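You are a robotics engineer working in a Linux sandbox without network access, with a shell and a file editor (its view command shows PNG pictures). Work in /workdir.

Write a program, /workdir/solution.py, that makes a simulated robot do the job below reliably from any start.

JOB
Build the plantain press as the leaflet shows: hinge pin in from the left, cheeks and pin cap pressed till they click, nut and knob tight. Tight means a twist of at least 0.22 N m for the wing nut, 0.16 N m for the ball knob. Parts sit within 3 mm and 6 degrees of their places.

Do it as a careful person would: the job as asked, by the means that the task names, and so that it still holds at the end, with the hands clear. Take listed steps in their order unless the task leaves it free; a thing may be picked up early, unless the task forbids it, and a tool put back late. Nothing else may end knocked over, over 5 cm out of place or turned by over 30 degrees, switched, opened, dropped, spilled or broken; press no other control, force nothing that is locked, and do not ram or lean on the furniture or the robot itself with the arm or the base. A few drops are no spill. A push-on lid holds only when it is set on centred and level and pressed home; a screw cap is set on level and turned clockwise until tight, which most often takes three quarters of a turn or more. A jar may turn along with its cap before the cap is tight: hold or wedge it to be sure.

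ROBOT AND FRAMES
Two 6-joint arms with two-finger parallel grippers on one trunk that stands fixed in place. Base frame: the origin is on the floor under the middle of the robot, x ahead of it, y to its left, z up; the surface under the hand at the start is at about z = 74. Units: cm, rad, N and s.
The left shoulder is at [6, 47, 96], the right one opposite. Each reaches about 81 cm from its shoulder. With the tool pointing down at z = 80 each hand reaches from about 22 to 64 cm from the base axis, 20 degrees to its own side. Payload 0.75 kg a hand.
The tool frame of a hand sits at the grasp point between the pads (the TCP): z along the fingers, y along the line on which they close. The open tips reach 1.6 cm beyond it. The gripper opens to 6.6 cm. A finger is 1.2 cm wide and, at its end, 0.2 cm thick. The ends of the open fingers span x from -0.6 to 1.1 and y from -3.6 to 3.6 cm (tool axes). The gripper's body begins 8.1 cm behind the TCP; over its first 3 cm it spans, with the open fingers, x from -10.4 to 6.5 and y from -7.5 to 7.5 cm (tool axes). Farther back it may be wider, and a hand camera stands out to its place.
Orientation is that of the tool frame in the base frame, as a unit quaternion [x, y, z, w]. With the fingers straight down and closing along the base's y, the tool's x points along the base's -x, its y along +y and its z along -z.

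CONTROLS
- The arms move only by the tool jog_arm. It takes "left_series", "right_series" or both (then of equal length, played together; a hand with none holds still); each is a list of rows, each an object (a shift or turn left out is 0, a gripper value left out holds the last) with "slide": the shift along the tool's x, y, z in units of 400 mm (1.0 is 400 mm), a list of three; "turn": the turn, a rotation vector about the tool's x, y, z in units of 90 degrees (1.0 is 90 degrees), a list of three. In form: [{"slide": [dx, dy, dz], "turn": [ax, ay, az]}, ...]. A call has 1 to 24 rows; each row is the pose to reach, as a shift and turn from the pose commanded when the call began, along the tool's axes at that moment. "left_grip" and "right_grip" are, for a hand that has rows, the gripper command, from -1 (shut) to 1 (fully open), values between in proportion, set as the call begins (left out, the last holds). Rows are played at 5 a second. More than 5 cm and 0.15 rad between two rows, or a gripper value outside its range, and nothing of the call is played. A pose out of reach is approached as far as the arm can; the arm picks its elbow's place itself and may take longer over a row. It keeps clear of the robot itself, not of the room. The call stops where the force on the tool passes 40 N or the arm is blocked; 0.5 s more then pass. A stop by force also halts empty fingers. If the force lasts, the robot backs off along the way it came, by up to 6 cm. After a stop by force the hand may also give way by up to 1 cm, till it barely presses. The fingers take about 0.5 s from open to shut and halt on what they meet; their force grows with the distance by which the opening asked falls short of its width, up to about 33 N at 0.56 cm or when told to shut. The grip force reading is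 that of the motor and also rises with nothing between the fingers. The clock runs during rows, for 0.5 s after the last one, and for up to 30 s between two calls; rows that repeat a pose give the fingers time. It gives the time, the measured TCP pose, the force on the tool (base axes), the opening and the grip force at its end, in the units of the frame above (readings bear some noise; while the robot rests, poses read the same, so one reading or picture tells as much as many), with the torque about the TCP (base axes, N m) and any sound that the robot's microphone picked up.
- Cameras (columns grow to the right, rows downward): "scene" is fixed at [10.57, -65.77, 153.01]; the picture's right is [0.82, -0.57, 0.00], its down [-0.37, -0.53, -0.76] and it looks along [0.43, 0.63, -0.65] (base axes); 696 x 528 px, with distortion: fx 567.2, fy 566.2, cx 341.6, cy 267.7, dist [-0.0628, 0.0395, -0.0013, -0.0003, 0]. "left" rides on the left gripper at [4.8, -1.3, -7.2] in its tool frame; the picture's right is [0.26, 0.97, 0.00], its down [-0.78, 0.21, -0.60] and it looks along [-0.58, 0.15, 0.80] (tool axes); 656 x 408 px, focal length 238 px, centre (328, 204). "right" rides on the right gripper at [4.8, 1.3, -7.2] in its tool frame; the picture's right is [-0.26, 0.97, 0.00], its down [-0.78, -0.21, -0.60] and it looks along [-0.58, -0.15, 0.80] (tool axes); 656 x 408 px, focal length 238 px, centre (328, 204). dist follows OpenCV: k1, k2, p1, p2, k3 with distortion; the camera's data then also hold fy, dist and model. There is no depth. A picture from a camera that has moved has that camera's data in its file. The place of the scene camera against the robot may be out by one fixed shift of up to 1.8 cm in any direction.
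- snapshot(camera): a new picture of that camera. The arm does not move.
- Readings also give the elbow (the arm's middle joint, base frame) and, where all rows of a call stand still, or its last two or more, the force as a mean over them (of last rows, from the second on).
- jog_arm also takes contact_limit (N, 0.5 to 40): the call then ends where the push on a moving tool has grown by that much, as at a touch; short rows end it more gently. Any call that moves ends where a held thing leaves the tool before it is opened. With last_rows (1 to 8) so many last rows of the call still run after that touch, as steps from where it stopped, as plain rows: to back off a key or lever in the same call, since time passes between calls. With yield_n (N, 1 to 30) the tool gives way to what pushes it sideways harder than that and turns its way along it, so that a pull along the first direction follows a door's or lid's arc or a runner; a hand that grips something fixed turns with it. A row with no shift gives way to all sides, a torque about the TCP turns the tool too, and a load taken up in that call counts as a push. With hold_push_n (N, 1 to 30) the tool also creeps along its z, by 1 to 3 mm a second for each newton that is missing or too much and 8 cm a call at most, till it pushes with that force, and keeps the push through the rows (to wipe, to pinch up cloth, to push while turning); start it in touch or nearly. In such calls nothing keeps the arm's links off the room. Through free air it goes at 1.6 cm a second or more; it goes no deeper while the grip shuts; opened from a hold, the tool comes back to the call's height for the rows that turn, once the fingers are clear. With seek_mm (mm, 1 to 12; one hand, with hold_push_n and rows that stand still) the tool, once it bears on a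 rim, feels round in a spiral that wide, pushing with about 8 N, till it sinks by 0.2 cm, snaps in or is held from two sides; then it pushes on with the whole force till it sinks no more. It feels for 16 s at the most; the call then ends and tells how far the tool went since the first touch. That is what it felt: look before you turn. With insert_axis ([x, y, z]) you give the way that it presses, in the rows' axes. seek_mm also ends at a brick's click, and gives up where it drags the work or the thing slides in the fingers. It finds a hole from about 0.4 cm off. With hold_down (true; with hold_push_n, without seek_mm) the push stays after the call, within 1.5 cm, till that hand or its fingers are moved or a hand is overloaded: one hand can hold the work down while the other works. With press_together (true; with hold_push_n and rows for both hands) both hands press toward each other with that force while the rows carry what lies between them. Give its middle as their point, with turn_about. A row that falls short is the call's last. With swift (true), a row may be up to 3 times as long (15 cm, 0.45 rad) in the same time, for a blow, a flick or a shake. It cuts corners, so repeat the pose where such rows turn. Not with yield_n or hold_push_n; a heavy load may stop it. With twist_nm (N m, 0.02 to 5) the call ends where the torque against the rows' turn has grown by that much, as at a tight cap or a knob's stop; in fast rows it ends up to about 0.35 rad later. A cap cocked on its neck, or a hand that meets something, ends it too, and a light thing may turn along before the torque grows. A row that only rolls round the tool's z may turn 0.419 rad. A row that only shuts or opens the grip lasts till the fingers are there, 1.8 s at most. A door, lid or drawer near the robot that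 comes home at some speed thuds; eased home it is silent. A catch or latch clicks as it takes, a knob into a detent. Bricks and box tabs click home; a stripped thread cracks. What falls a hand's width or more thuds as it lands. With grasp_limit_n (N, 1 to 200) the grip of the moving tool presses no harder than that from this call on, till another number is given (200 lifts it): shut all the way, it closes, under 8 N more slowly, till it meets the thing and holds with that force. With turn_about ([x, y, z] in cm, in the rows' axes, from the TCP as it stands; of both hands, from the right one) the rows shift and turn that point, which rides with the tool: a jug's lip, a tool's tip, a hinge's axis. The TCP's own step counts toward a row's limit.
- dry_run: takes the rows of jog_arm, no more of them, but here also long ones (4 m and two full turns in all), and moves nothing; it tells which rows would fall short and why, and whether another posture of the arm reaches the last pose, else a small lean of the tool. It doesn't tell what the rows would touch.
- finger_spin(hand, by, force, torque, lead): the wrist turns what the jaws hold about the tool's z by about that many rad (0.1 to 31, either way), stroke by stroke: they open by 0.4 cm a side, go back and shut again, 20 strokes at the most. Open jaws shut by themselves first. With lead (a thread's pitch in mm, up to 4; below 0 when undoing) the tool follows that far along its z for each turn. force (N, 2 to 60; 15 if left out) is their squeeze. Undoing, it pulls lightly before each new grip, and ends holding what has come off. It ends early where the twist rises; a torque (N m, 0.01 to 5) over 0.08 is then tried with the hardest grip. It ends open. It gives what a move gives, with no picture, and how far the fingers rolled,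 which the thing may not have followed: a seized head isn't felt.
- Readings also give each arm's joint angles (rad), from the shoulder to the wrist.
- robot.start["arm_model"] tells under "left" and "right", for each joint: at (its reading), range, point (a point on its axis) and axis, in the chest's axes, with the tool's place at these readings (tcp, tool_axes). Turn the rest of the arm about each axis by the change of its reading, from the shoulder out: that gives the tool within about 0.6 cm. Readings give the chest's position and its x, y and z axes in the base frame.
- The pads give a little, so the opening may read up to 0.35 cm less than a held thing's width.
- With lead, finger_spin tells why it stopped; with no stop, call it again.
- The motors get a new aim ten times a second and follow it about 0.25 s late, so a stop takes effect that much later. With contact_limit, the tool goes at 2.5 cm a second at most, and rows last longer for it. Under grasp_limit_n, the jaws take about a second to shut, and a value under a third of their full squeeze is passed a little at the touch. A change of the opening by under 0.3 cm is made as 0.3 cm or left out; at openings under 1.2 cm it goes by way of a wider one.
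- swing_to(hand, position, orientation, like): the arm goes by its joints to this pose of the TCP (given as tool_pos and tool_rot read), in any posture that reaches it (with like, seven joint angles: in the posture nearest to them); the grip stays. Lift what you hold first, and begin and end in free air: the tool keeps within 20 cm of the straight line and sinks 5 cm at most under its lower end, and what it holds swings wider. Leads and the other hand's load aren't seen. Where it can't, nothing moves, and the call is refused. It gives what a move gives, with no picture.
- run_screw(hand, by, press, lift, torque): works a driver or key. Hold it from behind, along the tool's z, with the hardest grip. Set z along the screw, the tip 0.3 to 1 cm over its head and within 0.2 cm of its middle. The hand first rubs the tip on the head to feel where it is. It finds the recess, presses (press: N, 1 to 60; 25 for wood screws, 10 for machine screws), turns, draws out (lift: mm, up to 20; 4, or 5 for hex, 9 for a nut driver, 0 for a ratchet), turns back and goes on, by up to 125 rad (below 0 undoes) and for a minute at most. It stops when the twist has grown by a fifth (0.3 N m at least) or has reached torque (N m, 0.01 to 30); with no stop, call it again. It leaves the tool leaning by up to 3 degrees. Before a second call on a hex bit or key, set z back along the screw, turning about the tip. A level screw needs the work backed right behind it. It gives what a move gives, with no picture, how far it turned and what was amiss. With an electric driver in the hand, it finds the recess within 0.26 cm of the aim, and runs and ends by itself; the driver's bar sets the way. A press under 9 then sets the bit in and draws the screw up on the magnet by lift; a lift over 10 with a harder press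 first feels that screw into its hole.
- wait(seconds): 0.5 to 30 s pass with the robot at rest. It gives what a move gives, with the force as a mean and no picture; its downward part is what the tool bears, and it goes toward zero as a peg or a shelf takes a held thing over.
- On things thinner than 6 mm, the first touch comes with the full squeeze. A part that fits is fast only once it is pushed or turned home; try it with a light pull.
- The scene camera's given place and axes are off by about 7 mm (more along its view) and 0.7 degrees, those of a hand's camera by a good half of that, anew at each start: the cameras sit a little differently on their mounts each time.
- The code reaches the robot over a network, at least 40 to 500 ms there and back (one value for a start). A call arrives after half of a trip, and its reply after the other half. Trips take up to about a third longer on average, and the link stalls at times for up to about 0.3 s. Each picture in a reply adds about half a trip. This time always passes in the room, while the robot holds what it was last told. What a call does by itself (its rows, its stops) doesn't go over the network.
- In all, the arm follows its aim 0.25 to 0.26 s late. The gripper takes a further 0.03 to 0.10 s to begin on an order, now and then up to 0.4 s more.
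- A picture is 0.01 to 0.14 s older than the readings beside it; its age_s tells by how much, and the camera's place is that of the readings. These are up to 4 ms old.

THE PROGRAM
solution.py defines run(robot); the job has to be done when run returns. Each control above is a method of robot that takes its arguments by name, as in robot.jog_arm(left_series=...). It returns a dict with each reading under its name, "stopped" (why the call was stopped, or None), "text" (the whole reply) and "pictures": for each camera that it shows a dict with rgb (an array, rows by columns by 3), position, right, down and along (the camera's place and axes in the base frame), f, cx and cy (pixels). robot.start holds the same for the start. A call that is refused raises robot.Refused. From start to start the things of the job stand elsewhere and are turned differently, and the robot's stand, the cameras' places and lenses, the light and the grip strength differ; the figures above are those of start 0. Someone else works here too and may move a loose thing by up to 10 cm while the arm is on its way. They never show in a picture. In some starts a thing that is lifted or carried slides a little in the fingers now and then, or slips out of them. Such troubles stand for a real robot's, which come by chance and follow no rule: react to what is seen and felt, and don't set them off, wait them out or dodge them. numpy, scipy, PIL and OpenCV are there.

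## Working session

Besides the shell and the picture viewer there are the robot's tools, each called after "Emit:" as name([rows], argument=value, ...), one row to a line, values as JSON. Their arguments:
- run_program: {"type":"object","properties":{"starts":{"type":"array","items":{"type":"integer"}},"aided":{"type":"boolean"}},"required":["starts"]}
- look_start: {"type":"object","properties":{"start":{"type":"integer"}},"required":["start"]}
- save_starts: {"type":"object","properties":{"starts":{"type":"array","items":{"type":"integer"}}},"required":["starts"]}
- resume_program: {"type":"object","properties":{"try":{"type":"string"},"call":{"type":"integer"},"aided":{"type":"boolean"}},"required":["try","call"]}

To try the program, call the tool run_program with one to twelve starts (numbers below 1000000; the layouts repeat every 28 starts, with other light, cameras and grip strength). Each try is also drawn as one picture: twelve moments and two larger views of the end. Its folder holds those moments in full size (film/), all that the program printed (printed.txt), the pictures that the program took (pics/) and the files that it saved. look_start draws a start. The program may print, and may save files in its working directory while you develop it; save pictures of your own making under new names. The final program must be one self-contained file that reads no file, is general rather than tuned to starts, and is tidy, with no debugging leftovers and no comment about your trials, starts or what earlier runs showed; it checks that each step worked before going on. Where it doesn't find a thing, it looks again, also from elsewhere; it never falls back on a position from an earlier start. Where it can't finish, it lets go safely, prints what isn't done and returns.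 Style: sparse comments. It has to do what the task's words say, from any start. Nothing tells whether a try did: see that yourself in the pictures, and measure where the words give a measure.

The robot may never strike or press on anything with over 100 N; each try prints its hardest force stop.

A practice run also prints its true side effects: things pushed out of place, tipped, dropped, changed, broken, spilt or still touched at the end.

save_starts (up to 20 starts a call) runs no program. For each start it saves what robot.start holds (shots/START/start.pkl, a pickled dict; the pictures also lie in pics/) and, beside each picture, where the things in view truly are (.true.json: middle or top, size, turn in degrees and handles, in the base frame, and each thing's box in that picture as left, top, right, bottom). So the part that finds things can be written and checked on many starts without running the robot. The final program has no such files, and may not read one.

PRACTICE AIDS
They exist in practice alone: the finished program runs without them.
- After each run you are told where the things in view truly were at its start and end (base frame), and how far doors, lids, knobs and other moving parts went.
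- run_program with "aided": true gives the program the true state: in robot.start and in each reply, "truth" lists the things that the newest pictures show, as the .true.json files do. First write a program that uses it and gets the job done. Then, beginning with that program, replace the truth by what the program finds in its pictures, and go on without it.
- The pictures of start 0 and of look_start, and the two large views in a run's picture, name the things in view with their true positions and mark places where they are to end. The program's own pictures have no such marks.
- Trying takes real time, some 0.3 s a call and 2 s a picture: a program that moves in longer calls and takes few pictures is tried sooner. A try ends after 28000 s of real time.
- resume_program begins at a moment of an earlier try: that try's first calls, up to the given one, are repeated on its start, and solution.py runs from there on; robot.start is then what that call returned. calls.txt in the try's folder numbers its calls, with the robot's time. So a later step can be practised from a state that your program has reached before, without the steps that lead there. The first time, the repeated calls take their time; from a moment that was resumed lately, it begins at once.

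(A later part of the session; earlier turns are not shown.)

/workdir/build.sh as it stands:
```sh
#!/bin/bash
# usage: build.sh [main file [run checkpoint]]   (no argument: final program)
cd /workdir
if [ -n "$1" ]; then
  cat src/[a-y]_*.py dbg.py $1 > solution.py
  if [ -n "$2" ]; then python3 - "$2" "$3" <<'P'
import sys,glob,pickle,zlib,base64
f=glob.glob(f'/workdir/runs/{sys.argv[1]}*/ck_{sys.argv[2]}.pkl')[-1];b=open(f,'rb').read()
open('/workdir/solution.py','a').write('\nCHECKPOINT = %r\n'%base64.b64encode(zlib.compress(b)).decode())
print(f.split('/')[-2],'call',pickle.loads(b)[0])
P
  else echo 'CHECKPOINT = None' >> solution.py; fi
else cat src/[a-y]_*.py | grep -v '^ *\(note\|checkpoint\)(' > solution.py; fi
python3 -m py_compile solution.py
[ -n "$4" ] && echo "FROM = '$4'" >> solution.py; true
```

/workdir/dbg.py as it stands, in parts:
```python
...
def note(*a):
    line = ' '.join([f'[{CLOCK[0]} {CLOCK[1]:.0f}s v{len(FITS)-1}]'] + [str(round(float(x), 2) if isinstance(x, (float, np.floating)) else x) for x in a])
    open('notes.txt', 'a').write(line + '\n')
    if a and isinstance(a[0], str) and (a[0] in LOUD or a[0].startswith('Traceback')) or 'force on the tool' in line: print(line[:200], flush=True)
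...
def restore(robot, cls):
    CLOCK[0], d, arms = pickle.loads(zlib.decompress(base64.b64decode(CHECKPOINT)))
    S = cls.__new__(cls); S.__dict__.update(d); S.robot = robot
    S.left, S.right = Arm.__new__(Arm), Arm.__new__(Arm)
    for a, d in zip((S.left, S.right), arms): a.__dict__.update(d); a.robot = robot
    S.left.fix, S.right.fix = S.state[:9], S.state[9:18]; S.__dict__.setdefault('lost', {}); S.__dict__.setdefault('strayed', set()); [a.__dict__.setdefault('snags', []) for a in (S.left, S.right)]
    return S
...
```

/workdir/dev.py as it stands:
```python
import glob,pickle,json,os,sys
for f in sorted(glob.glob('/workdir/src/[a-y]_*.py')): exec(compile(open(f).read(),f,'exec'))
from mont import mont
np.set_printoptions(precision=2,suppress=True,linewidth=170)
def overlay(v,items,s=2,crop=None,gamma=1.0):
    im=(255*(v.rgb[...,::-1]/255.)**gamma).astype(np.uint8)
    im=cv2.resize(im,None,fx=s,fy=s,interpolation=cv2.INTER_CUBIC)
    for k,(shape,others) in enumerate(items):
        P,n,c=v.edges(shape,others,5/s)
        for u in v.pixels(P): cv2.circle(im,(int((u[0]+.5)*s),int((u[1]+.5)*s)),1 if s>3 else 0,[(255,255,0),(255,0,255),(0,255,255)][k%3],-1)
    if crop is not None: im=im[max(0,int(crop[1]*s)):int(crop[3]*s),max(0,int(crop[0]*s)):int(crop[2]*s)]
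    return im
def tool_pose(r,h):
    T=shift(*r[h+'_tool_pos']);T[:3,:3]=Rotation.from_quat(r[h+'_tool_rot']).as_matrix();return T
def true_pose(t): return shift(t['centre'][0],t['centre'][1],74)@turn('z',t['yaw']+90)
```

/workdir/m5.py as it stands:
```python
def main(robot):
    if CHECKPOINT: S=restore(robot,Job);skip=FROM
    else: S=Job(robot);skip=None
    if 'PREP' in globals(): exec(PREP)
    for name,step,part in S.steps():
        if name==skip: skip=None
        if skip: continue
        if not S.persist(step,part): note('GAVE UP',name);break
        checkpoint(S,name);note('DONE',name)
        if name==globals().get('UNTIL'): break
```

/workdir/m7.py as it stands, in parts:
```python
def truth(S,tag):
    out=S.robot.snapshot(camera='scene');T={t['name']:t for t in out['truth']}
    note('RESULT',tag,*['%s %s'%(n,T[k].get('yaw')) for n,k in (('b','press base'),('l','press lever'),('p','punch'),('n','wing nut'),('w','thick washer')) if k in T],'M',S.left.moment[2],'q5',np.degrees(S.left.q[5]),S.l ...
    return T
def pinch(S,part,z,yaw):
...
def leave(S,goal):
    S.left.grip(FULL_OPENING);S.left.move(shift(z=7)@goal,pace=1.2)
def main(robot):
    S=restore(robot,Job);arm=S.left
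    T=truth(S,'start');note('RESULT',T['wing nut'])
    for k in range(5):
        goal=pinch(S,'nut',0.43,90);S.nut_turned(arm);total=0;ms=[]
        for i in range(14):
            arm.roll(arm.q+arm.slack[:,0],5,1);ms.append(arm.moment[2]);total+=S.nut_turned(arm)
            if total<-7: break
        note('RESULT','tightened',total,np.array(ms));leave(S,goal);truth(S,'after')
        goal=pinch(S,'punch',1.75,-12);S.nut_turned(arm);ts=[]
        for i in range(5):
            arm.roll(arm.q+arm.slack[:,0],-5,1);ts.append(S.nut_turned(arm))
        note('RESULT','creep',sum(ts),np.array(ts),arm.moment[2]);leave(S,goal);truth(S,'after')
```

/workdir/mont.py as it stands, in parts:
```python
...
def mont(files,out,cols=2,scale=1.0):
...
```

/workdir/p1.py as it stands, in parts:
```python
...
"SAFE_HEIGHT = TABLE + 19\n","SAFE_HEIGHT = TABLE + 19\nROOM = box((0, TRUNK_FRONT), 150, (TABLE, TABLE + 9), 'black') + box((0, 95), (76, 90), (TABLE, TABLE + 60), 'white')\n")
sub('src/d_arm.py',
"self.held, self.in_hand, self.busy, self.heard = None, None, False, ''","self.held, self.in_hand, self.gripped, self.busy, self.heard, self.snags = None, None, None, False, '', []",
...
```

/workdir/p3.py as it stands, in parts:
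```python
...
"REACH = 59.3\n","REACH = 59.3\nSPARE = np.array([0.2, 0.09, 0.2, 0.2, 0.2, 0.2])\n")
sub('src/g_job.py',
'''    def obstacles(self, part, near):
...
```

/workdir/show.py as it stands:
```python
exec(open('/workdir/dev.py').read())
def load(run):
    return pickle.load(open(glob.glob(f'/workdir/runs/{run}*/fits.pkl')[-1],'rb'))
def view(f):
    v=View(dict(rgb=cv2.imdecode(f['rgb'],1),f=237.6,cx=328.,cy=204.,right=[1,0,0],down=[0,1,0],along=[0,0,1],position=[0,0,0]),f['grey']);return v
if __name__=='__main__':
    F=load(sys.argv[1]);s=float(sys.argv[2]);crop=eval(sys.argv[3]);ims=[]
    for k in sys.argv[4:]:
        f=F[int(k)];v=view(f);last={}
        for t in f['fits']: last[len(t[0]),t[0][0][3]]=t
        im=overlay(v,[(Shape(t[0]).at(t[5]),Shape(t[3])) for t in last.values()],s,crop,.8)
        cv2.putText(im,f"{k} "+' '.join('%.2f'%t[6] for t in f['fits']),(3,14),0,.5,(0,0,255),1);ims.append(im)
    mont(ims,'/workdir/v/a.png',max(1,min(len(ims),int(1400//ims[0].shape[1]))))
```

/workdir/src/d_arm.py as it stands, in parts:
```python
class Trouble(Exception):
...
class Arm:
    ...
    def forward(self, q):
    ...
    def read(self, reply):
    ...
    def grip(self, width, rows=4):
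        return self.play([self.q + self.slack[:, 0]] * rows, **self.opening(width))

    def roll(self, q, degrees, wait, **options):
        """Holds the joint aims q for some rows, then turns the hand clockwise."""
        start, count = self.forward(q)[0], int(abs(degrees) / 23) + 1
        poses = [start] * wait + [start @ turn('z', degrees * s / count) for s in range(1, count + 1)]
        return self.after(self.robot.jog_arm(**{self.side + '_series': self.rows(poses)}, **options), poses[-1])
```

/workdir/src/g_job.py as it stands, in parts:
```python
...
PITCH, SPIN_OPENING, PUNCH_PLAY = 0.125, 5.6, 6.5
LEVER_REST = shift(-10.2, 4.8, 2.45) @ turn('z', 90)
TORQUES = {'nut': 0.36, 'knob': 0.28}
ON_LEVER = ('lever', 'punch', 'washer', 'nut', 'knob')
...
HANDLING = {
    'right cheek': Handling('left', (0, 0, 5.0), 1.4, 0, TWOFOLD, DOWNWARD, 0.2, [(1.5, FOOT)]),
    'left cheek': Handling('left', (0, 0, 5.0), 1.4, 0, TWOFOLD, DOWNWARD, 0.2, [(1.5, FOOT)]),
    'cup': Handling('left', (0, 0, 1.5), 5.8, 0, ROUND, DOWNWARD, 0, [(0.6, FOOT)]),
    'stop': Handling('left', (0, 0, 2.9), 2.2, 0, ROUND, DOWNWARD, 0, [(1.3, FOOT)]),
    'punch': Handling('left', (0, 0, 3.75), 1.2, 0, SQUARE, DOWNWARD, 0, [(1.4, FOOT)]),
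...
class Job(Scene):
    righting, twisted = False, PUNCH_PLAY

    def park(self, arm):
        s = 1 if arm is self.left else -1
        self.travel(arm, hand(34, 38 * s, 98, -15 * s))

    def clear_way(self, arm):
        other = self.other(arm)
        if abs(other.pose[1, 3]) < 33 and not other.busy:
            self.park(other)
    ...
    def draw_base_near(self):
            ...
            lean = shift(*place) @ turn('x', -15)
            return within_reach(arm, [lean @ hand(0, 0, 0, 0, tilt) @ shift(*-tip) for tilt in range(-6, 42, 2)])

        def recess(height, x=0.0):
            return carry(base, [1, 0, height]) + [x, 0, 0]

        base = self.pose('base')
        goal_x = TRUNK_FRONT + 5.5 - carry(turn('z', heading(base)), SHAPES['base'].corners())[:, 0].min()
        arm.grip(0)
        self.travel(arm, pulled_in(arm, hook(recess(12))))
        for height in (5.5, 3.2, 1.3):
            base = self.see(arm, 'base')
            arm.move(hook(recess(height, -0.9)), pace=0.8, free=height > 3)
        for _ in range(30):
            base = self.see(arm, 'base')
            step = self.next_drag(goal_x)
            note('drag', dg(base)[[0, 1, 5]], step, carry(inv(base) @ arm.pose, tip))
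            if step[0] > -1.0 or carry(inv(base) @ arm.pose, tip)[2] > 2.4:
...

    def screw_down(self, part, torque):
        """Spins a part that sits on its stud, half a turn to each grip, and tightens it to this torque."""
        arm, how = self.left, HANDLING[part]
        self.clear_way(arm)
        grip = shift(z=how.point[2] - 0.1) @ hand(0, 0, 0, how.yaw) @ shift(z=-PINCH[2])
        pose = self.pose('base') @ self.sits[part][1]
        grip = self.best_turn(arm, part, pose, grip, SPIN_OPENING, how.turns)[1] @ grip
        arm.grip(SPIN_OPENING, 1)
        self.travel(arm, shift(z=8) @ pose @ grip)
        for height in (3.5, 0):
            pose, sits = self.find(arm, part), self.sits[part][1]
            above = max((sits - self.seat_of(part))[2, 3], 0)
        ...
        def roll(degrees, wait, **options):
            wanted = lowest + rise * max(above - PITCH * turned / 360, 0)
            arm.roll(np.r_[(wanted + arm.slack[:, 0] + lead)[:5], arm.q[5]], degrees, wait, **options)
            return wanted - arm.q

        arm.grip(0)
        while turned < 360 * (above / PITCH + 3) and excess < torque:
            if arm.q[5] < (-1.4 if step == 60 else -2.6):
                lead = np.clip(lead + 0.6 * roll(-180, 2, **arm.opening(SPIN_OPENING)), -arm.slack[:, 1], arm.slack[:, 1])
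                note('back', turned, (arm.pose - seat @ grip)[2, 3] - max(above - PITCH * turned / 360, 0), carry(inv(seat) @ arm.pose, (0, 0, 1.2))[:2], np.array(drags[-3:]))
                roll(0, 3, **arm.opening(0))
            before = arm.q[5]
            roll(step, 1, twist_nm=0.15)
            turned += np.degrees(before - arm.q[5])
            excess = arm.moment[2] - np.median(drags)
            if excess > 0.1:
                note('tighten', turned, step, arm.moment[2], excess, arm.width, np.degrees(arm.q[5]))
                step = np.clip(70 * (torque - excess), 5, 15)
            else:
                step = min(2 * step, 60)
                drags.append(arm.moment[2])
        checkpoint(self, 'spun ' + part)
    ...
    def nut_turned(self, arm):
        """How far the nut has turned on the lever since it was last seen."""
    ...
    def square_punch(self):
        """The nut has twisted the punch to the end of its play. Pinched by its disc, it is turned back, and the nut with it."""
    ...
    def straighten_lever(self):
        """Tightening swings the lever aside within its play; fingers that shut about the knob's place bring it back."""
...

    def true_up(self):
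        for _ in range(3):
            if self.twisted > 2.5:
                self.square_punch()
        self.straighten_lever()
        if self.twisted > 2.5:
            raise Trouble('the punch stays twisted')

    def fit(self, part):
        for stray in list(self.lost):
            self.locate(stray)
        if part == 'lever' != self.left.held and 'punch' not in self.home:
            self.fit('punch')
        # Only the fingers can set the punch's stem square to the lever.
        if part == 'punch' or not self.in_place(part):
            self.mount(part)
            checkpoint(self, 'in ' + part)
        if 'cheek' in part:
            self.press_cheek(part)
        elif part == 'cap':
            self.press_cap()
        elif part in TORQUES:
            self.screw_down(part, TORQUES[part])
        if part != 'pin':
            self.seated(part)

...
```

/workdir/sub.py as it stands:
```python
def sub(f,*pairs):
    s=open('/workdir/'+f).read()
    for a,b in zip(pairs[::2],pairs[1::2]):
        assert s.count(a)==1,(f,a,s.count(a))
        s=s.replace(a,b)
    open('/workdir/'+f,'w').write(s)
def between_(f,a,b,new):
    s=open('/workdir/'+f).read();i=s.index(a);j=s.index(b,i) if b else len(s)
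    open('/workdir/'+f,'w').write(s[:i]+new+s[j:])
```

Emit:
resume_program(try="063_start56", call=493, aided=true)

```text
start 56: the program ran to its end; ended at 1345 s after 311 calls; force stops 0; side effects: none; picture: runs/072_start56/film.png
truly, at the start (base frame, cm): press base middle [58.1, 11.1, 75.2], turned -87.0 degrees; lever stop middle [44.3, 41.8, 77.7], turned -89.0 degrees; cup mould middle [60.1, 30.2, 76.6], turned -89.0 degrees; punch middle [45.6, 29.9, 78.8], turned -89.0 degrees; press lever middle [48.5, -17.2, 78.1], turned -92.0 degrees; hinge pin middle [51.8, 38.9, 76.8], turned 1.0 degrees; thick washer middle [41.1, -8.4, 76.3], turned -92.0 degrees; hinge cheek middle [59.8, 44.7, 79.4], turned -89.0 degrees; hinge cheek middle [59.9, 38.7, 79.4], turned -89.0 degrees; pin cap middle [41.3, -1.9, 76.2], turned -2.0 degrees; wing nut middle [49.3, -3.7, 76.3], turned -92.0 degrees; ball knob middle [56.7, -5.4, 77.7], turned -92.0 degrees; lever board middle [49.1, -9.7, 75.4], turned -92.0 degrees; press board middle [52.5, 36.0, 75.4], turned -89.0 degrees
truly, at the end (base frame, cm): press base middle [34.8, 10.2, 75.2], turned -90.0 degrees; lever stop middle [29.3, 10.1, 77.5], turned -150.0 degrees; cup mould middle [35.8, 10.1, 77.1], turned -107.0 degrees; punch middle [35.8, 10.0, 80.6], turned 180.0 degrees; press lever middle [33.7, 9.9, 81.8], turned -88.0 degrees; hinge pin middle [43.3, 10.4, 80.9], turned -179.0 degrees; thick washer middle [35.8, 9.9, 82.3], turned -77.0 degrees; hinge cheek middle [43.3, 12.9, 79.0], turned -89.0 degrees; hinge cheek middle [43.3, 7.7, 79.0], turned -89.0 degrees; wing nut middle [35.8, 10.0, 83.6], turned 151.0 degrees; ball knob middle [56.7, -5.4, 77.7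], turned -92.0 degrees; lever board middle [49.1, -9.7, 75.4], turned -92.0 degrees; press board middle [52.3, 36.0, 75.4], turned -89.0 degrees
[494 0s v-1] RESULT start b -90.0 l -90.0 p 173.0 n 176.0 w -71.0 M -0.03 q5 64.14 5.64
[494 0s v-1] RESULT {'name': 'wing nut', 'centre': [35.9, 10.2, 83.6], 'size': [4.1, 1.8, 2.1], 'yaw': 176.0, 'tilt': 0, 'foot_top_z': [82.5, 84.7]}
[527 1006s v14] RESULT tightened -7.33 [0.17 0.09 0.09 0.1  0.22 0.34 0.34 0.47 0.42 0.52]
[530 1012s v14] RESULT after b -90.0 l -92.0 p 171.0 n 167.0 w -74.0 M -0.03 q5 47.94 6.54
[551 1038s v24] RESULT creep 2.7 [0.23 0.69 0.68 0.66 0.43] -0.35
[554 1043s v24] RESULT after b -90.0 l -89.0 p 177.0 n 173.0 w -70.0 M 0.05 q5 40.57 6.6
[590 1082s v42] RESULT tightened -8.86 [0.18 0.16 0.13 0.12 0.13 0.26 0.29 0.35 0.32 0.42 0.5  0.57 0.59]
[593 1089s v42] RESULT after b -90.0 l -92.0 p 172.0 n 162.0 w -76.0 M -0.01 q5 45.4 6.6
[614 1114s v52] RESULT creep 2.24 [0.19 0.73 0.42 0.63 0.27] -0.46
[617 1119s v52] RESULT after b -90.0 l -87.0 p 179.0 n 168.0 w -71.0 M 0.04 q5 40.55 6.6
[652 1158s v69] RESULT tightened -7.01 [0.18 0.15 0.15 0.09 0.13 0.26 0.34 0.34 0.47 0.55 0.6  0.59]
[655 1164s v69] RESULT after b -90.0 l -90.0 p 174.0 n 158.0 w -76.0 M 0.06 q5 40.63 6.54
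[676 1189s v79] RESULT creep 2.21 [0.   0.73 0.65 0.4  0.43] -0.46
[679 1194s v79] RESULT after b -90.0 l -87.0 p 180.0 n 164.0 w -72.0 M 0.08 q5 40.67 6.6
[715 1233s v97] RESULT tightened -7.7 [0.21 0.19 0.14 0.08 0.09 0.2  0.29 0.31 0.3  0.51 0.5  0.53 0.58]
[718 1240s v97] RESULT after b -90.0 l -92.0 p 173.0 n 151.0 w -79.0 M -0.07 q5 36.21 6.6
[738 1263s v107] RESULT creep 3.03 [0.35 0.17 0.7  1.31 0.5 ] -0.47
[741 1268s v107] RESULT after b -90.0 l -88.0 p 179.0 n 157.0 w -75.0 M 0.04 q5 40.46 6.6
[777 1307s v125] RESULT tightened -8.28 [0.19 0.19 0.13 0.1  0.13 0.25 0.33 0.3  0.45 0.62 0.51 0.52 0.62]
[780 1314s v125] RESULT after b -90.0 l -91.0 p 174.0 n 146.0 w -80.0 M 0.0 q5 30.16 6.6
[801 1339s v135] RESULT creep 2.86 [0.78 0.46 0.27 0.35 1.  ] -0.48
[804 1344s v135] RESULT after b -90.0 l -88.0 p 180.0 n 151.0 w -77.0 M -0.01 q5 40.22 6.6
```

```bash
cd /workdir && grep -h ROBOT runs/071_start75/notes.txt | cut -c1-200 | awk '{$1="";$2="";$3="";print}' | sort | uniq -c | sort -rn | head -20; cat > r2.py <<'E'
exec(open('/workdir/show.py').read().split("if __name__")[0])
ims=[]
for run,ks in (('071_start75',(146,149,153,157)),):
    F=load(run)
    for k in ks: ims.append(overlay(view(F[k]),[],2.3,(200,90,500,380),.8))
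mont(ims,'/workdir/v/a.png',2)
E
python3 r2.py
```

```text
      3    DONE ROBOT jog_arm ['heard: snap']
```

View /workdir/v/a.png

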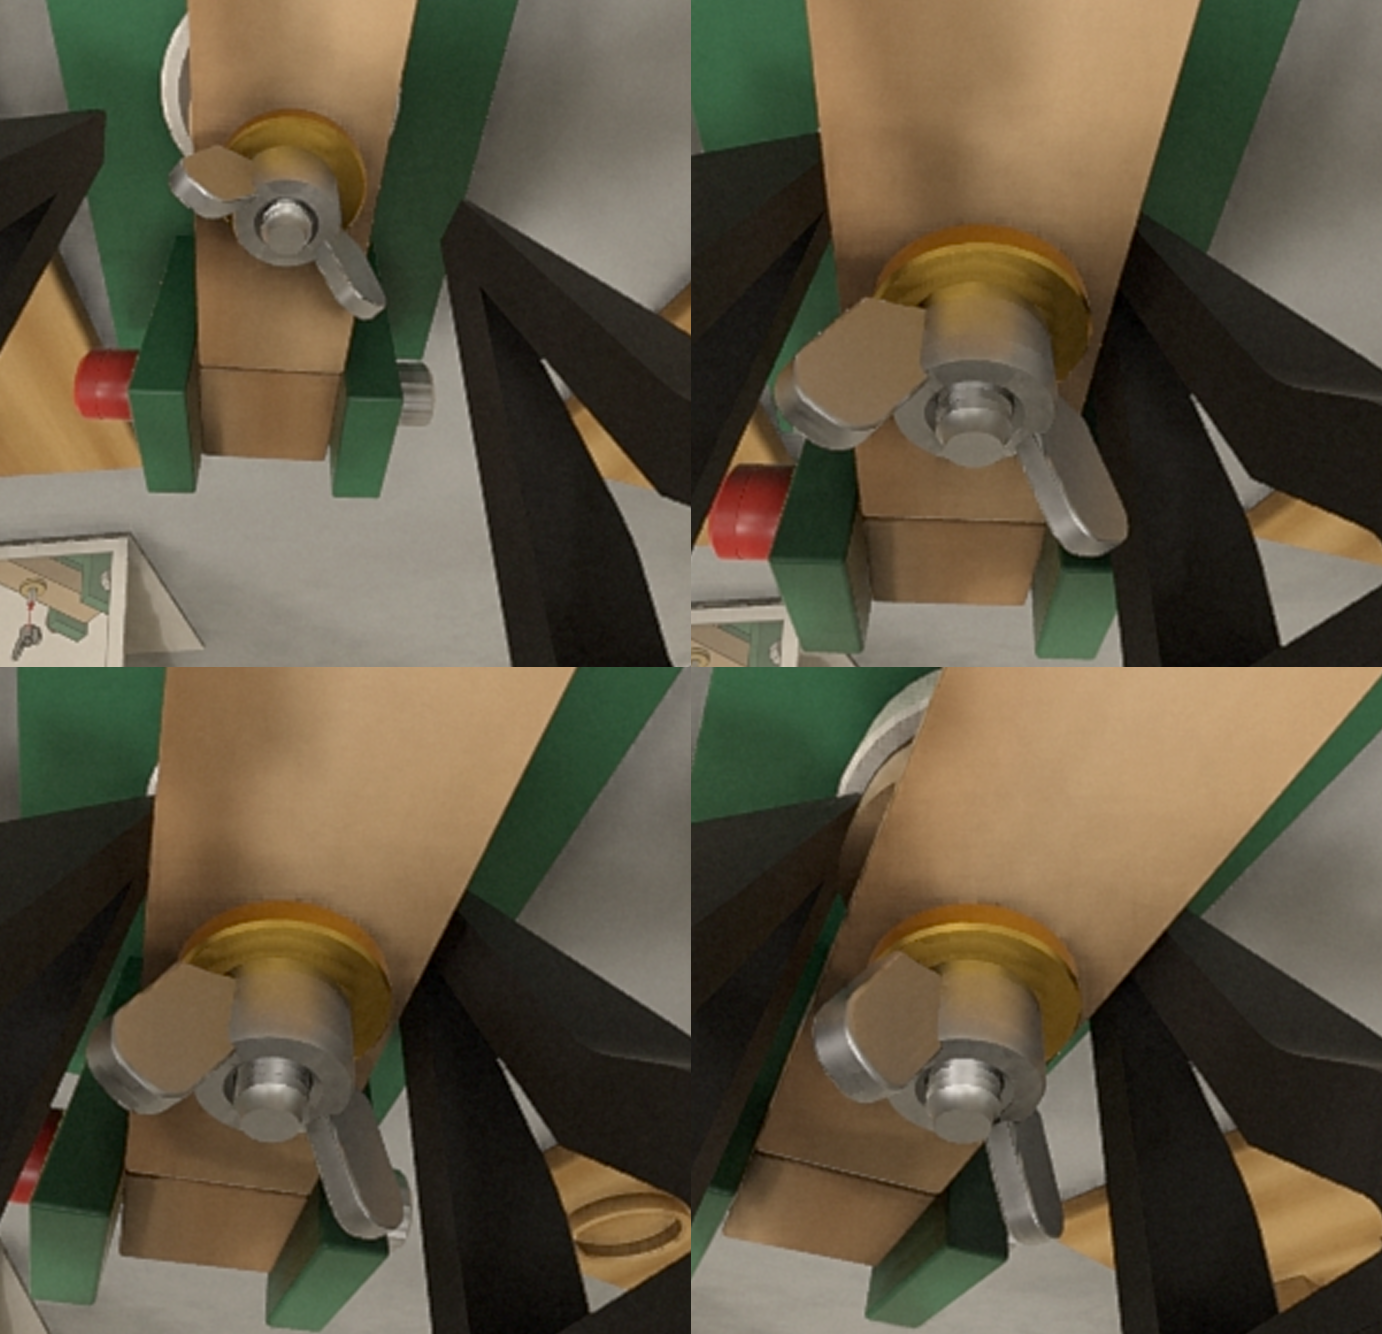

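```bash
cd /workdir && python3 - <<'E'
s=open('m7.py').read();s=s[:s.index('def main')]+'''def nut(S,step,amount):
    arm=S.left
    goal=pinch(S,'nut',0.43,90);S.nut_turned(arm);ts=[];ms=[]
    for i in range(20):
        arm.roll(arm.q+arm.slack[:,0],step,1);ms.append(arm.moment[2]);ts.append(S.nut_turned(arm))
        if abs(sum(ts))>amount: break
    note('RESULT','nut',sum(ts),np.array(ms));note('RESULT','   ',np.array(ts).round(1));leave(S,goal);truth(S,'after')
def punch(S,step):
    arm=S.left
    goal=pinch(S,'punch',1.75,12*np.sign(step));S.nut_turned(arm);ts=[]
    for i in range(5):
        arm.roll(arm.q+arm.slack[:,0],step,1);ts.append(S.nut_turned(arm))
    note('RESULT','creep',sum(ts),np.array(ts),arm.moment[2]);leave(S,goal);truth(S,'after')
def main(robot):
    S=restore(robot,Job);arm=S.left
    T=truth(S,'start');note('RESULT',*[(k,T[k]['centre'],T[k]['tilt']) for k in ('wing nut','punch','thick washer','press lever')])
    punch(S,-5);punch(S,5)
    nut(S,5,6);punch(S,-5)
    for k in range(3):
        nut(S,-5,12);punch(S,-5)
    nut(S,5,40);punch(S,-5)
'''
open('m7.py','w').write(s)
E
./build.sh m7.py 071_start75 knob
```

```text
071_start75 call 589
```

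Emit:
resume_program(try="071_start75", call=589, aided=true)

```text
start 75: the program ran to its end; ended at 1557 s after 347 calls; force stops 0; side effects: none; picture: runs/073_start75/film.png
truly, at the start (base frame, cm): press base middle [52.3, 8.9, 75.2], turned -88.0 degrees; lever stop middle [42.9, 42.3, 77.7], turned -110.0 degrees; cup mould middle [53.3, 25.7, 76.6], turned -110.0 degrees; punch middle [39.7, 30.7, 78.8], turned -110.0 degrees; press lever middle [47.0, -21.7, 78.1], turned -82.0 degrees; hinge pin middle [48.8, 36.8, 76.8], turned -20.0 degrees; thick washer middle [38.3, -14.3, 76.3], turned -82.0 degrees; hinge cheek middle [58.3, 39.3, 79.4], turned -110.0 degrees; hinge cheek middle [56.2, 33.7, 79.4], turned -110.0 degrees; pin cap middle [37.4, -7.9, 76.2], turned 8.0 degrees; wing nut middle [45.5, -8.3, 76.3], turned -82.0 degrees; ball knob middle [53.1, -8.8, 77.7], turned -82.0 degrees; lever board middle [46.3, -14.2, 75.4], turned -82.0 degrees; press board middle [48.3, 33.9, 75.4], turned -110.0 degrees
truly, at the end (base frame, cm): press base middle [35.1, 5.9, 75.2], turned -91.0 degrees; lever stop middle [29.6, 6.0, 77.5], turned -171.0 degrees; cup mould middle [36.2, 5.8, 77.1], turned -107.0 degrees; punch middle [36.2, 5.6, 80.6], turned -170.0 degrees; press lever middle [34.0, 5.5, 81.8], turned -89.0 degrees; hinge pin middle [43.7, 5.8, 80.9], turned 179.0 degrees; thick washer middle [36.2, 5.6, 82.3], turned -70.0 degrees; hinge cheek middle [43.7, 8.3, 79.0], turned -91.0 degrees; hinge cheek middle [43.6, 3.1, 79.0], turned -92.0 degrees; pin cap middle [43.6, 1.4, 81.0], turned -2.0 degrees; wing nut middle [36.2, 5.6, 83.6], turned -119.0 degrees; ball knob middle [24.4, 5.3, 84.6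], turned -47.0 degrees; lever board middle [46.1, -14.4, 75.4], turned -82.0 degrees; press board middle [47.9, 34.0, 75.4], turned -110.0 degrees
6.2, 6.2, 83.6], 0) ('punch', [36.2, 6.2, 80.5], 0) ('thick washer', [36.2, 6.3, 82.3], 0) ('press lever', [34.0, 6.3, 81.8], 0)
[610 1126s v9] RESULT creep -0.08 [ 0.36 -0.49  0.32 -0.31  0.04] -0.39
[613 1131s v9] RESULT after b -91.0 l -89.0 p 175.0 n -124.0 w -70.0 M 0.09 q5 36.8 6.56
[633 1154s v19] RESULT creep 0.08 [-0.06  0.02 -0.19  0.14  0.16] 0.76
[636 1159s v19] RESULT after b -91.0 l -93.0 p 171.0 n -128.0 w -73.0 M 0.02 q5 61.14 6.59
[667 1198s v34] RESULT nut -6.52 [0.13 0.12 0.06 0.04 0.09 0.29 0.38 0.46 0.54 0.55]
[667 1198s v34] RESULT     [ 0.1 -0.   0.1  0.   0.   0.1 -0.2 -1.3 -2.7 -2.6]
[670 1204s v34] RESULT after b -91.0 l -93.0 p 171.0 n -134.0 w -74.0 M -0.06 q5 -77.37 6.59
[694 1237s v44] RESULT creep -0.44 [-0.2   0.17  0.22 -0.77  0.14] -0.49
[697 1242s v44] RESULT after b -91.0 l -89.0 p 175.0 n -130.0 w -70.0 M 0.0 q5 37.35 6.56
[726 1277s v58] RESULT nut 12.19 [-0.16 -0.16 -0.11 -0.02 -0.19 -0.33 -0.32 -0.3  -0.24]
[726 1277s v58] RESULT     [-0.3  0.1  0.   0.2 -6.1  7.   3.6  3.8  3.9]
[729 1283s v58] RESULT after b -91.0 l -89.0 p 175.0 n -118.0 w -70.0 M 0.11 q5 -78.55 6.56
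[752 1315s v68] RESULT creep 0.05 [-0.1   0.09 -0.22  0.2   0.07] -0.38
[755 1319s v68] RESULT after b -91.0 l -89.0 p 175.0 n -118.0 w -70.0 M 0.06 q5 37.46 6.56
[784 1355s v81] RESULT nut 12.7 [-0.2  -0.12 -0.07 -0.04 -0.19 -0.2  -0.18 -0.18]
[784 1355s v81] RESULT     [-0.   0.1 -0.1  0.3  0.2  3.8  4.   4.4]
[787 1360s v81] RESULT after b -91.0 l -89.0 p 175.0 n -105.0 w -69.0 M 0.02 q5 -66.62 6.59
[814 1397s v91] RESULT creep 14.54 [2.95 2.43 3.16 3.41 2.59] -0.7
[817 1402s v91] RESULT after b -91.0 l -89.0 p -171.0 n -91.0 w -70.0 M 0.04 q5 37.46 6.59
[840 1434s v99] RESULT nut 13.27 [-0.12 -0.11 -0.1 ]
[840 1434s v99] RESULT     [4.1 4.6 4.6]
[843 1439s v99] RESULT after b -91.0 l -89.0 p -172.0 n -78.0 w -69.0 M 0.05 q5 -39.96 6.56
[865 1467s v109] RESULT creep 5.56 [ 2.32  1.05  0.98 -0.19  1.4 ] -0.75
[868 1472s v109] RESULT after b -91.0 l -89.0 p -172.0 n -78.0 w -70.0 M 0.01 q5 37.35 6.56
[905 1512s v127] RESULT nut -43.73 [0.13 0.12 0.13 0.15 0.14 0.13 0.15 0.17 0.19 0.2  0.19 0.13 0.12]
[905 1512s v127] RESULT     [-3.9 -4.4 -3.9 -3.9 -4.5 -4.2 -3.8 -4.4  4.5 -4.1 -3.3 -1.4 -6.4]
[908 1519s v127] RESULT after b -91.0 l -92.0 p -177.0 n -124.0 w -73.0 M -0.07 q5 -26.87 6.56
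[933 1551s v137] RESULT creep 2.63 [ 0.12  1.4  -0.05  0.77  0.4 ] -0.76
[936 1556s v137] RESULT after b -91.0 l -89.0 p -170.0 n -119.0 w -70.0 M 0.04 q5 37.48 6.56
```

```bash
cd /workdir && python3 - <<'E'
s=open('m7.py').read();s=s[:s.index('def nut(')]+'''def nut(S,step,most,count=30):
    arm=S.left
    goal=pinch(S,'nut',0.43,90);S.nut_turned(arm);ts=[];ms=[];ws=[]
    for i in range(count):
        arm.roll(arm.q+arm.slack[:,0],step,1);ms.append(arm.moment[2]);ts.append(S.nut_turned(arm));ws.append(arm.width)
        if abs(ms[-1])>most: break
    note('RESULT','nut',' '.join('%.0f:%.2f'%t for t in zip(np.cumsum(ts),ms)));note('RESULT','   ',*ws);leave(S,goal);truth(S,'after')
def punch(S,step):
    arm=S.left
    goal=pinch(S,'punch',1.75,12*np.sign(step));S.nut_turned(arm);ts=[]
    for i in range(5):
        arm.roll(arm.q+arm.slack[:,0],step,1);ts.append(S.nut_turned(arm))
    note('RESULT','creep',sum(ts),np.array(ts),arm.moment[2]);leave(S,goal);truth(S,'after')
def main(robot):
    S=restore(robot,Job);arm=S.left
    truth(S,'start')
    nut(S,5,0.8);punch(S,-5)
    nut(S,5,1.05);punch(S,-5)
    nut(S,-5,2,30);nut(S,5,0.8,36)
'''
open('m7.py','w').write(s)
E
./build.sh m7.py 063_start56 nut
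```

```text
063_start56 call 493
```

Emit:
resume_program(try="063_start56", call=493, aided=true)

```text
start 56: the program ran to its end; ended at 1312 s after 291 calls; force stops 0; side effects: none; picture: runs/074_start56/film.png
truly, at the start (base frame, cm): press base middle [58.1, 11.1, 75.2], turned -87.0 degrees; lever stop middle [44.3, 41.8, 77.7], turned -89.0 degrees; cup mould middle [60.1, 30.2, 76.6], turned -89.0 degrees; punch middle [45.6, 29.9, 78.8], turned -89.0 degrees; press lever middle [48.5, -17.2, 78.1], turned -92.0 degrees; hinge pin middle [51.8, 38.9, 76.8], turned 1.0 degrees; thick washer middle [41.1, -8.4, 76.3], turned -92.0 degrees; hinge cheek middle [59.8, 44.7, 79.4], turned -89.0 degrees; hinge cheek middle [59.9, 38.7, 79.4], turned -89.0 degrees; pin cap middle [41.3, -1.9, 76.2], turned -2.0 degrees; wing nut middle [49.3, -3.7, 76.3], turned -92.0 degrees; ball knob middle [56.7, -5.4, 77.7], turned -92.0 degrees; lever board middle [49.1, -9.7, 75.4], turned -92.0 degrees; press board middle [52.5, 36.0, 75.4], turned -89.0 degrees
truly, at the end (base frame, cm): press base middle [34.8, 10.2, 75.2], turned -90.0 degrees; lever stop middle [29.3, 10.1, 77.5], turned -150.0 degrees; cup mould middle [35.8, 10.3, 77.1], turned -101.0 degrees; punch middle [35.7, 10.5, 80.5], turned 171.0 degrees; press lever middle [33.6, 10.5, 81.8], turned -92.0 degrees; hinge pin middle [43.3, 10.3, 81.0], turned -178.0 degrees; thick washer middle [35.7, 10.4, 82.3], turned -82.0 degrees; hinge cheek middle [43.3, 12.9, 79.0], turned -89.0 degrees; hinge cheek middle [43.3, 7.7, 79.0], turned -89.0 degrees; wing nut middle [35.8, 10.5, 83.6], turned 136.0 degrees; ball knob middle [56.7, -5.4, 77.7], turned -92.0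 degrees; lever board middle [49.1, -9.7, 75.4], turned -92.0 degrees; press board middle [52.3, 36.0, 75.4], turned -89.0 degrees
[494 0s v-1] RESULT start b -90.0 l -90.0 p 173.0 n 176.0 w -71.0 M -0.03 q5 64.14 5.64
[547 1025s v25] RESULT nut -0:0.20 0:0.08 -0:0.11 -0:0.08 -0:0.19 -0:0.38 -1:0.29 -1:0.35 -1:0.27 -2:0.44 -5:0.49 -8:0.49 -11:0.56 -15:0.60 -18:0.66 -22:0.66 -25:0.73 -28:0.73 -31:0.79 -34:0.78 -36:0.
[547 1025s v25] RESULT     1.68 1.68 1.65 1.62 1.59 1.59 1.62 1.65 1.68 1.71 1.71 1.71 1.71 1.71 1.71 1.71 1.71 1.71 1.71 1.71 1.71
[550 1033s v25] RESULT after b -90.0 l -92.0 p 170.0 n 138.0 w -80.0 M 0.05 q5 48.16 6.6
[570 1056s v35] RESULT creep 2.08 [0.03 0.41 0.93 0.71 0.  ] -0.43
[573 1062s v35] RESULT after b -90.0 l -90.0 p 174.0 n 142.0 w -77.0 M 0.03 q5 40.27 6.57
[617 1110s v57] RESULT nut -0:0.24 -0:0.12 -0:0.15 0:0.00 0:0.13 0:0.23 0:0.32 -0:0.43 -1:0.61 -2:0.51 -3:0.50 -4:0.52 -5:0.96 -10:0.52 -14:0.84 -17:0.74 -19:1.08
[617 1110s v57] RESULT     1.68 1.68 1.65 1.59 1.59 1.59 1.59 1.62 1.65 1.71 1.77 1.77 1.77 1.77 1.77 1.77 1.77
[620 1117s v57] RESULT after b -90.0 l -92.0 p 170.0 n 120.0 w -84.0 M 0.0 q5 13.8 6.6
[640 1141s v67] RESULT creep 2.7 [0.92 0.   0.24 0.25 1.28] -0.46
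[643 1146s v67] RESULT after b -90.0 l -89.0 p 175.0 n 124.0 w -81.0 M -0.01 q5 40.21 6.57
[714 1222s v102] RESULT nut 0:-0.19 0:-0.19 -0:-0.10 -0:-0.05 0:-0.10 1:-0.26 1:-0.36 2:-0.29 2:-0.27 2:-0.28 3:-0.66 6:-0.88 8:-0.81 11:-0.82 14:-0.79 17:-0.75 21:-0.70 24:-0.69 28:-0.65 31:-0.63 35:
[714 1222s v102] RESULT     1.68 1.68 1.65 1.62 1.59 1.59 1.59 1.65 1.65 1.68 1.71 1.71 1.71 1.71 1.71 1.71 1.71 1.71 1.71 1.71 1.71 1.71 1.71 1.71 1.71 1.71 1.71 1.71 1.71 1.71
[718 1233s v102] RESULT after b -90.0 l -87.0 p 179.0 n -164.0 w -66.0 M -0.03 q5 -4.18 6.57
[780 1301s v132] RESULT nut -0:0.21 -0:0.17 -0:0.13 -0:0.00 -1:0.10 -1:0.16 -1:0.23 -2:0.35 -5:0.44 -9:0.43 -12:0.43 -16:0.45 -19:0.53 -22:0.50 -26:0.52 -29:0.58 -32:0.59 -35:0.49 -37:0.62 -40:0.70 -4
[780 1301s v132] RESULT     1.68 1.68 1.68 1.62 1.59 1.59 1.59 1.59 1.59 1.59 1.59 1.59 1.62 1.62 1.65 1.65 1.65 1.68 1.71 1.71 1.71 1.71 1.71 1.71 1.71
[784 1311s v132] RESULT after b -90.0 l -92.0 p 171.0 n 136.0 w -82.0 M 0.01 q5 67.54 6.6
```

```bash
cd /workdir && grep -h "RESULT\|ROBOT" runs/074_start56/notes.txt | cut -c1-520
```

```text
[494 0s v-1] RESULT start b -90.0 l -90.0 p 173.0 n 176.0 w -71.0 M -0.03 q5 64.14 5.64
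[547 1025s v25] RESULT nut -0:0.20 0:0.08 -0:0.11 -0:0.08 -0:0.19 -0:0.38 -1:0.29 -1:0.35 -1:0.27 -2:0.44 -5:0.49 -8:0.49 -11:0.56 -15:0.60 -18:0.66 -22:0.66 -25:0.73 -28:0.73 -31:0.79 -34:0.78 -36:0.87
[547 1025s v25] RESULT     1.68 1.68 1.65 1.62 1.59 1.59 1.62 1.65 1.68 1.71 1.71 1.71 1.71 1.71 1.71 1.71 1.71 1.71 1.71 1.71 1.71
[550 1033s v25] RESULT after b -90.0 l -92.0 p 170.0 n 138.0 w -80.0 M 0.05 q5 48.16 6.6
[570 1056s v35] RESULT creep 2.08 [0.03 0.41 0.93 0.71 0.  ] -0.43
[573 1062s v35] RESULT after b -90.0 l -90.0 p 174.0 n 142.0 w -77.0 M 0.03 q5 40.27 6.57
[617 1110s v57] RESULT nut -0:0.24 -0:0.12 -0:0.15 0:0.00 0:0.13 0:0.23 0:0.32 -0:0.43 -1:0.61 -2:0.51 -3:0.50 -4:0.52 -5:0.96 -10:0.52 -14:0.84 -17:0.74 -19:1.08
[617 1110s v57] RESULT     1.68 1.68 1.65 1.59 1.59 1.59 1.59 1.62 1.65 1.71 1.77 1.77 1.77 1.77 1.77 1.77 1.77
[620 1117s v57] RESULT after b -90.0 l -92.0 p 170.0 n 120.0 w -84.0 M 0.0 q5 13.8 6.6
[640 1141s v67] RESULT creep 2.7 [0.92 0.   0.24 0.25 1.28] -0.46
[643 1146s v67] RESULT after b -90.0 l -89.0 p 175.0 n 124.0 w -81.0 M -0.01 q5 40.21 6.57
[714 1222s v102] RESULT nut 0:-0.19 0:-0.19 -0:-0.10 -0:-0.05 0:-0.10 1:-0.26 1:-0.36 2:-0.29 2:-0.27 2:-0.28 3:-0.66 6:-0.88 8:-0.81 11:-0.82 14:-0.79 17:-0.75 21:-0.70 24:-0.69 28:-0.65 31:-0.63 35:-0.55 39:-0.53 42:-0.45 46:-0.48 50:-0.44 53:-0.34 57:-0.37 62:-0.36 66:-0.38 70:-0.30
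[714 1222s v102] RESULT     1.68 1.68 1.65 1.62 1.59 1.59 1.59 1.65 1.65 1.68 1.71 1.71 1.71 1.71 1.71 1.71 1.71 1.71 1.71 1.71 1.71 1.71 1.71 1.71 1.71 1.71 1.71 1.71 1.71 1.71
[718 1233s v102] RESULT after b -90.0 l -87.0 p 179.0 n -164.0 w -66.0 M -0.03 q5 -4.18 6.57
[780 1301s v132] RESULT nut -0:0.21 -0:0.17 -0:0.13 -0:0.00 -1:0.10 -1:0.16 -1:0.23 -2:0.35 -5:0.44 -9:0.43 -12:0.43 -16:0.45 -19:0.53 -22:0.50 -26:0.52 -29:0.58 -32:0.59 -35:0.49 -37:0.62 -40:0.70 -43:0.72 -46:0.59 -49:0.64 -51:0.74 -54:0.89
[780 1301s v132] RESULT     1.68 1.68 1.68 1.62 1.59 1.59 1.59 1.59 1.59 1.59 1.59 1.59 1.62 1.62 1.65 1.65 1.65 1.68 1.71 1.71 1.71 1.71 1.71 1.71 1.71
[784 1311s v132] RESULT after b -90.0 l -92.0 p 171.0 n 136.0 w -82.0 M 0.01 q5 67.54 6.6
```

```bash
cd /workdir && python3 - <<'E'
from sub import *
sub('src/d_arm.py',
'''    def roll(self, q, degrees, wait, **options):
        """Holds the joint aims q for some rows, then turns the hand clockwise."""
        start, count = self.forward(q)[0], int(abs(degrees) / 23) + 1
''','''    def roll(self, q, degrees, wait, pace=23, **options):
        """Holds the joint aims q for some rows, then turns the hand clockwise, at pace degrees to a row."""
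        start, count = self.forward(q)[0], int(abs(degrees) / pace) + 1
''')
sub('src/g_job.py',
"TORQUES = {'nut': 0.36, 'knob': 0.28}","TORQUES = {'nut': 0.45, 'knob': 0.34}",
'''    def screw_down(self, part, torque):
        """Spins a part that sits on its stud, half a turn to each grip, and tightens it to this torque."""
        arm, how = self.left, HANDLING[part]
''','''    def screw_down(self, part, slacken=False):
        """Spins a part that sits on its stud, half a turn to each grip, and tightens it."""
        arm, how, torque = self.left, HANDLING[part], TORQUES[part]
''',
'''        arm.grip(0)
        while turned''','''        if slacken and arm.q[5] > 0.6:
            roll(180, 1)
        arm.grip(0)
        if slacken:
            roll(-130, 1, pace=7)
        while turned''',
"            roll(step, 1, twist_nm=0.15)\n","            roll(step, 1, pace=23 if above - PITCH * turned / 360 > 0.16 else 7, twist_nm=0.15)\n",
"self.screw_down(part, TORQUES[part])","self.screw_down(part)",
"    righting, twisted = False, PUNCH_PLAY\n","    righting, jammed, twisted = False, False, PUNCH_PLAY\n")
between_('src/g_job.py',"    def true_up","    def fit(",
'''    def true_up(self):
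        """Squares the punch and the lever. A punch that would not turn is first freed by slackening the nut."""
        if self.jammed:
            self.screw_down('nut', slacken=True)
            self.twisted = PUNCH_PLAY
        for _ in range(3):
            if self.twisted > 2.5:
                self.square_punch()
        self.jammed = self.twisted > 2.5
        self.straighten_lever()
        if self.jammed:
            raise Trouble('the punch stays twisted')

''')
E
./build.sh m5.py 071_start75 knob "truing up"; echo "PREP='S.jammed=True'" >> solution.py
```

```text
071_start75 call 589
```

Emit:
resume_program(try="071_start75", call=589)

```text
start 75: the program ran to its end; ended at 1245 s after 91 calls; force stops 0; side effects: none; picture: runs/075_start75/film.png
truly, at the start (base frame, cm): press base middle [52.3, 8.9, 75.2], turned -88.0 degrees; lever stop middle [42.9, 42.3, 77.7], turned -110.0 degrees; cup mould middle [53.3, 25.7, 76.6], turned -110.0 degrees; punch middle [39.7, 30.7, 78.8], turned -110.0 degrees; press lever middle [47.0, -21.7, 78.1], turned -82.0 degrees; hinge pin middle [48.8, 36.8, 76.8], turned -20.0 degrees; thick washer middle [38.3, -14.3, 76.3], turned -82.0 degrees; hinge cheek middle [58.3, 39.3, 79.4], turned -110.0 degrees; hinge cheek middle [56.2, 33.7, 79.4], turned -110.0 degrees; pin cap middle [37.4, -7.9, 76.2], turned 8.0 degrees; wing nut middle [45.5, -8.3, 76.3], turned -82.0 degrees; ball knob middle [53.1, -8.8, 77.7], turned -82.0 degrees; lever board middle [46.3, -14.2, 75.4], turned -82.0 degrees; press board middle [48.3, 33.9, 75.4], turned -110.0 degrees
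truly, at the end (base frame, cm): press base middle [35.1, 5.9, 75.2], turned -91.0 degrees; lever stop middle [29.6, 6.1, 77.5], turned -171.0 degrees; cup mould middle [36.1, 5.8, 77.1], turned -111.0 degrees; punch middle [36.2, 5.9, 80.5], turned 177.0 degrees; press lever middle [34.0, 5.9, 81.8], turned -92.0 degrees; hinge pin middle [43.6, 5.8, 80.9], turned 179.0 degrees; thick washer middle [36.2, 5.9, 82.3], turned -75.0 degrees; hinge cheek middle [43.7, 8.3, 79.0], turned -91.0 degrees; hinge cheek middle [43.6, 3.1, 79.0], turned -92.0 degrees; pin cap middle [43.5, 1.4, 80.9], turned -1.0 degrees; wing nut middle [36.2, 5.9, 83.6], turned 166.0 degrees; ball knob middle [24.4, 6.2, 84.6], turned -50.0 degrees; press board middle [47.9, 34.0, 75.4], turned -110.0 degrees; lever board middle [46.1, -14.4, 75.4], turned -82.0 degrees
```

```bash
cd /workdir && grep -v "look base" runs/075_start75/notes.txt | cut -c1-200 | head -90
```

```text
[593 1115s v0] find nut 0.93 [  0.02   0.29  -0.03   0.11   0.04 -38.48]
[595 1118s v1] find nut 0.94 [  0.03   0.29  -0.03   0.11   0.04 -37.17]
[597 1122s v1] above 0 [ 0.01  0.06  0.05 -0.05 -0.21  0.07]
[601 1135s v1] tighten 118.57 60 0.24 0.12 1.57 -67.99
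[602 1137s v1] tighten 132.85 15.0 0.31 0.2 1.57 -82.27
[603 1138s v1] tighten 146.75 15.0 0.32 0.21 1.57 -96.16
[605 1142s v1] tighten 190.25 30.0 0.45 0.32 0.49 -139.67
[606 1143s v1] tighten 197.77 9.1 0.44 0.31 0.41 -147.18
[607 1145s v1] tighten 206.49 9.8 0.49 0.36 0.54 -155.91
[608 1147s v1] back 206.49 -0.01 [0.05 0.03] [0.1  0.13 0.15]
[610 1150s v1] tighten 212.08 6.3 0.29 0.16 1.57 18.08
[611 1152s v1] tighten 225.78 15.0 0.51 0.38 1.62 4.39
[612 1153s v1] tighten 229.49 5.0 0.49 0.36 1.62 0.68
[613 1154s v1] tighten 234.33 6.3 0.61 0.48 1.62 -4.17
[613 1154s v1] checkpoint spun nut
[618 1164s v2] find lever 0.97 [ 0.    0.28 -0.03  0.11  0.01 -2.64]
[619 1164s v3] find nut 0.79 [ 0.02  0.29 -0.03  0.    0.   68.66]
[624 1172s v5] nut turned 0.22 0.83 -2.49 -0.05 6.59 36.67
[627 1176s v7] nut turned 0.09 0.54 -2.48 -0.02 6.59 36.71
[630 1180s v8] nut turned -0.13 0.58 -1.05 0.03 4.32 36.81
[632 1182s v9] nut turned 0.39 0.53 1.68 -0.61 4.32 40.25
[634 1184s v10] nut turned 0.4 0.56 2.81 -0.58 4.32 43.84
[636 1185s v11] nut turned 0.42 0.68 2.89 -0.58 4.32 47.39
[638 1187s v12] nut turned 0.58 0.68 2.94 -0.46 4.29 51.0
[640 1188s v13] nut turned 0.4 0.68 2.74 -0.38 4.29 55.1
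[642 1190s v14] nut turned 0.28 0.61 2.86 -0.61 4.27 58.59
[644 1192s v15] nut turned 0.66 0.53 2.89 -0.81 4.27 61.61
[646 1194s v16] nut turned 0.76 0.6 2.88 -0.9 4.29 64.48
[653 1204s v18] nut turned 0.24 0.82 2.4 0.03 6.59 37.29
[656 1208s v20] nut turned -0.2 0.63 2.5 0.01 6.59 37.11
[659 1212s v21] nut turned -0.13 0.61 0.78 -0.01 4.27 36.97
[661 1213s v22] nut turned 0.39 0.56 2.78 -0.77 4.27 40.09
[663 1215s v23] nut turned 0.51 0.56 2.78 -0.92 4.29 42.85
[665 1216s v24] nut turned 0.54 0.59 2.69 -0.73 4.29 46.02
[670 1226s v25] find lever 0.94 [-0.08 -0.33 -0.03  0.1  -0.    2.49]
[670 1226s v25] aside -0.84
[678 1238s v27] find lever 0.95 [-0.   -0.06 -0.03  0.11  0.   -0.26]
[678 1238s v27] aside -0.01
[678 1238s v27] checkpoint truing up
[678 1238s v27] DONE truing up
[680 1245s v27] checkpoint clearing the hands
[680 1245s v27] DONE clearing the hands
```

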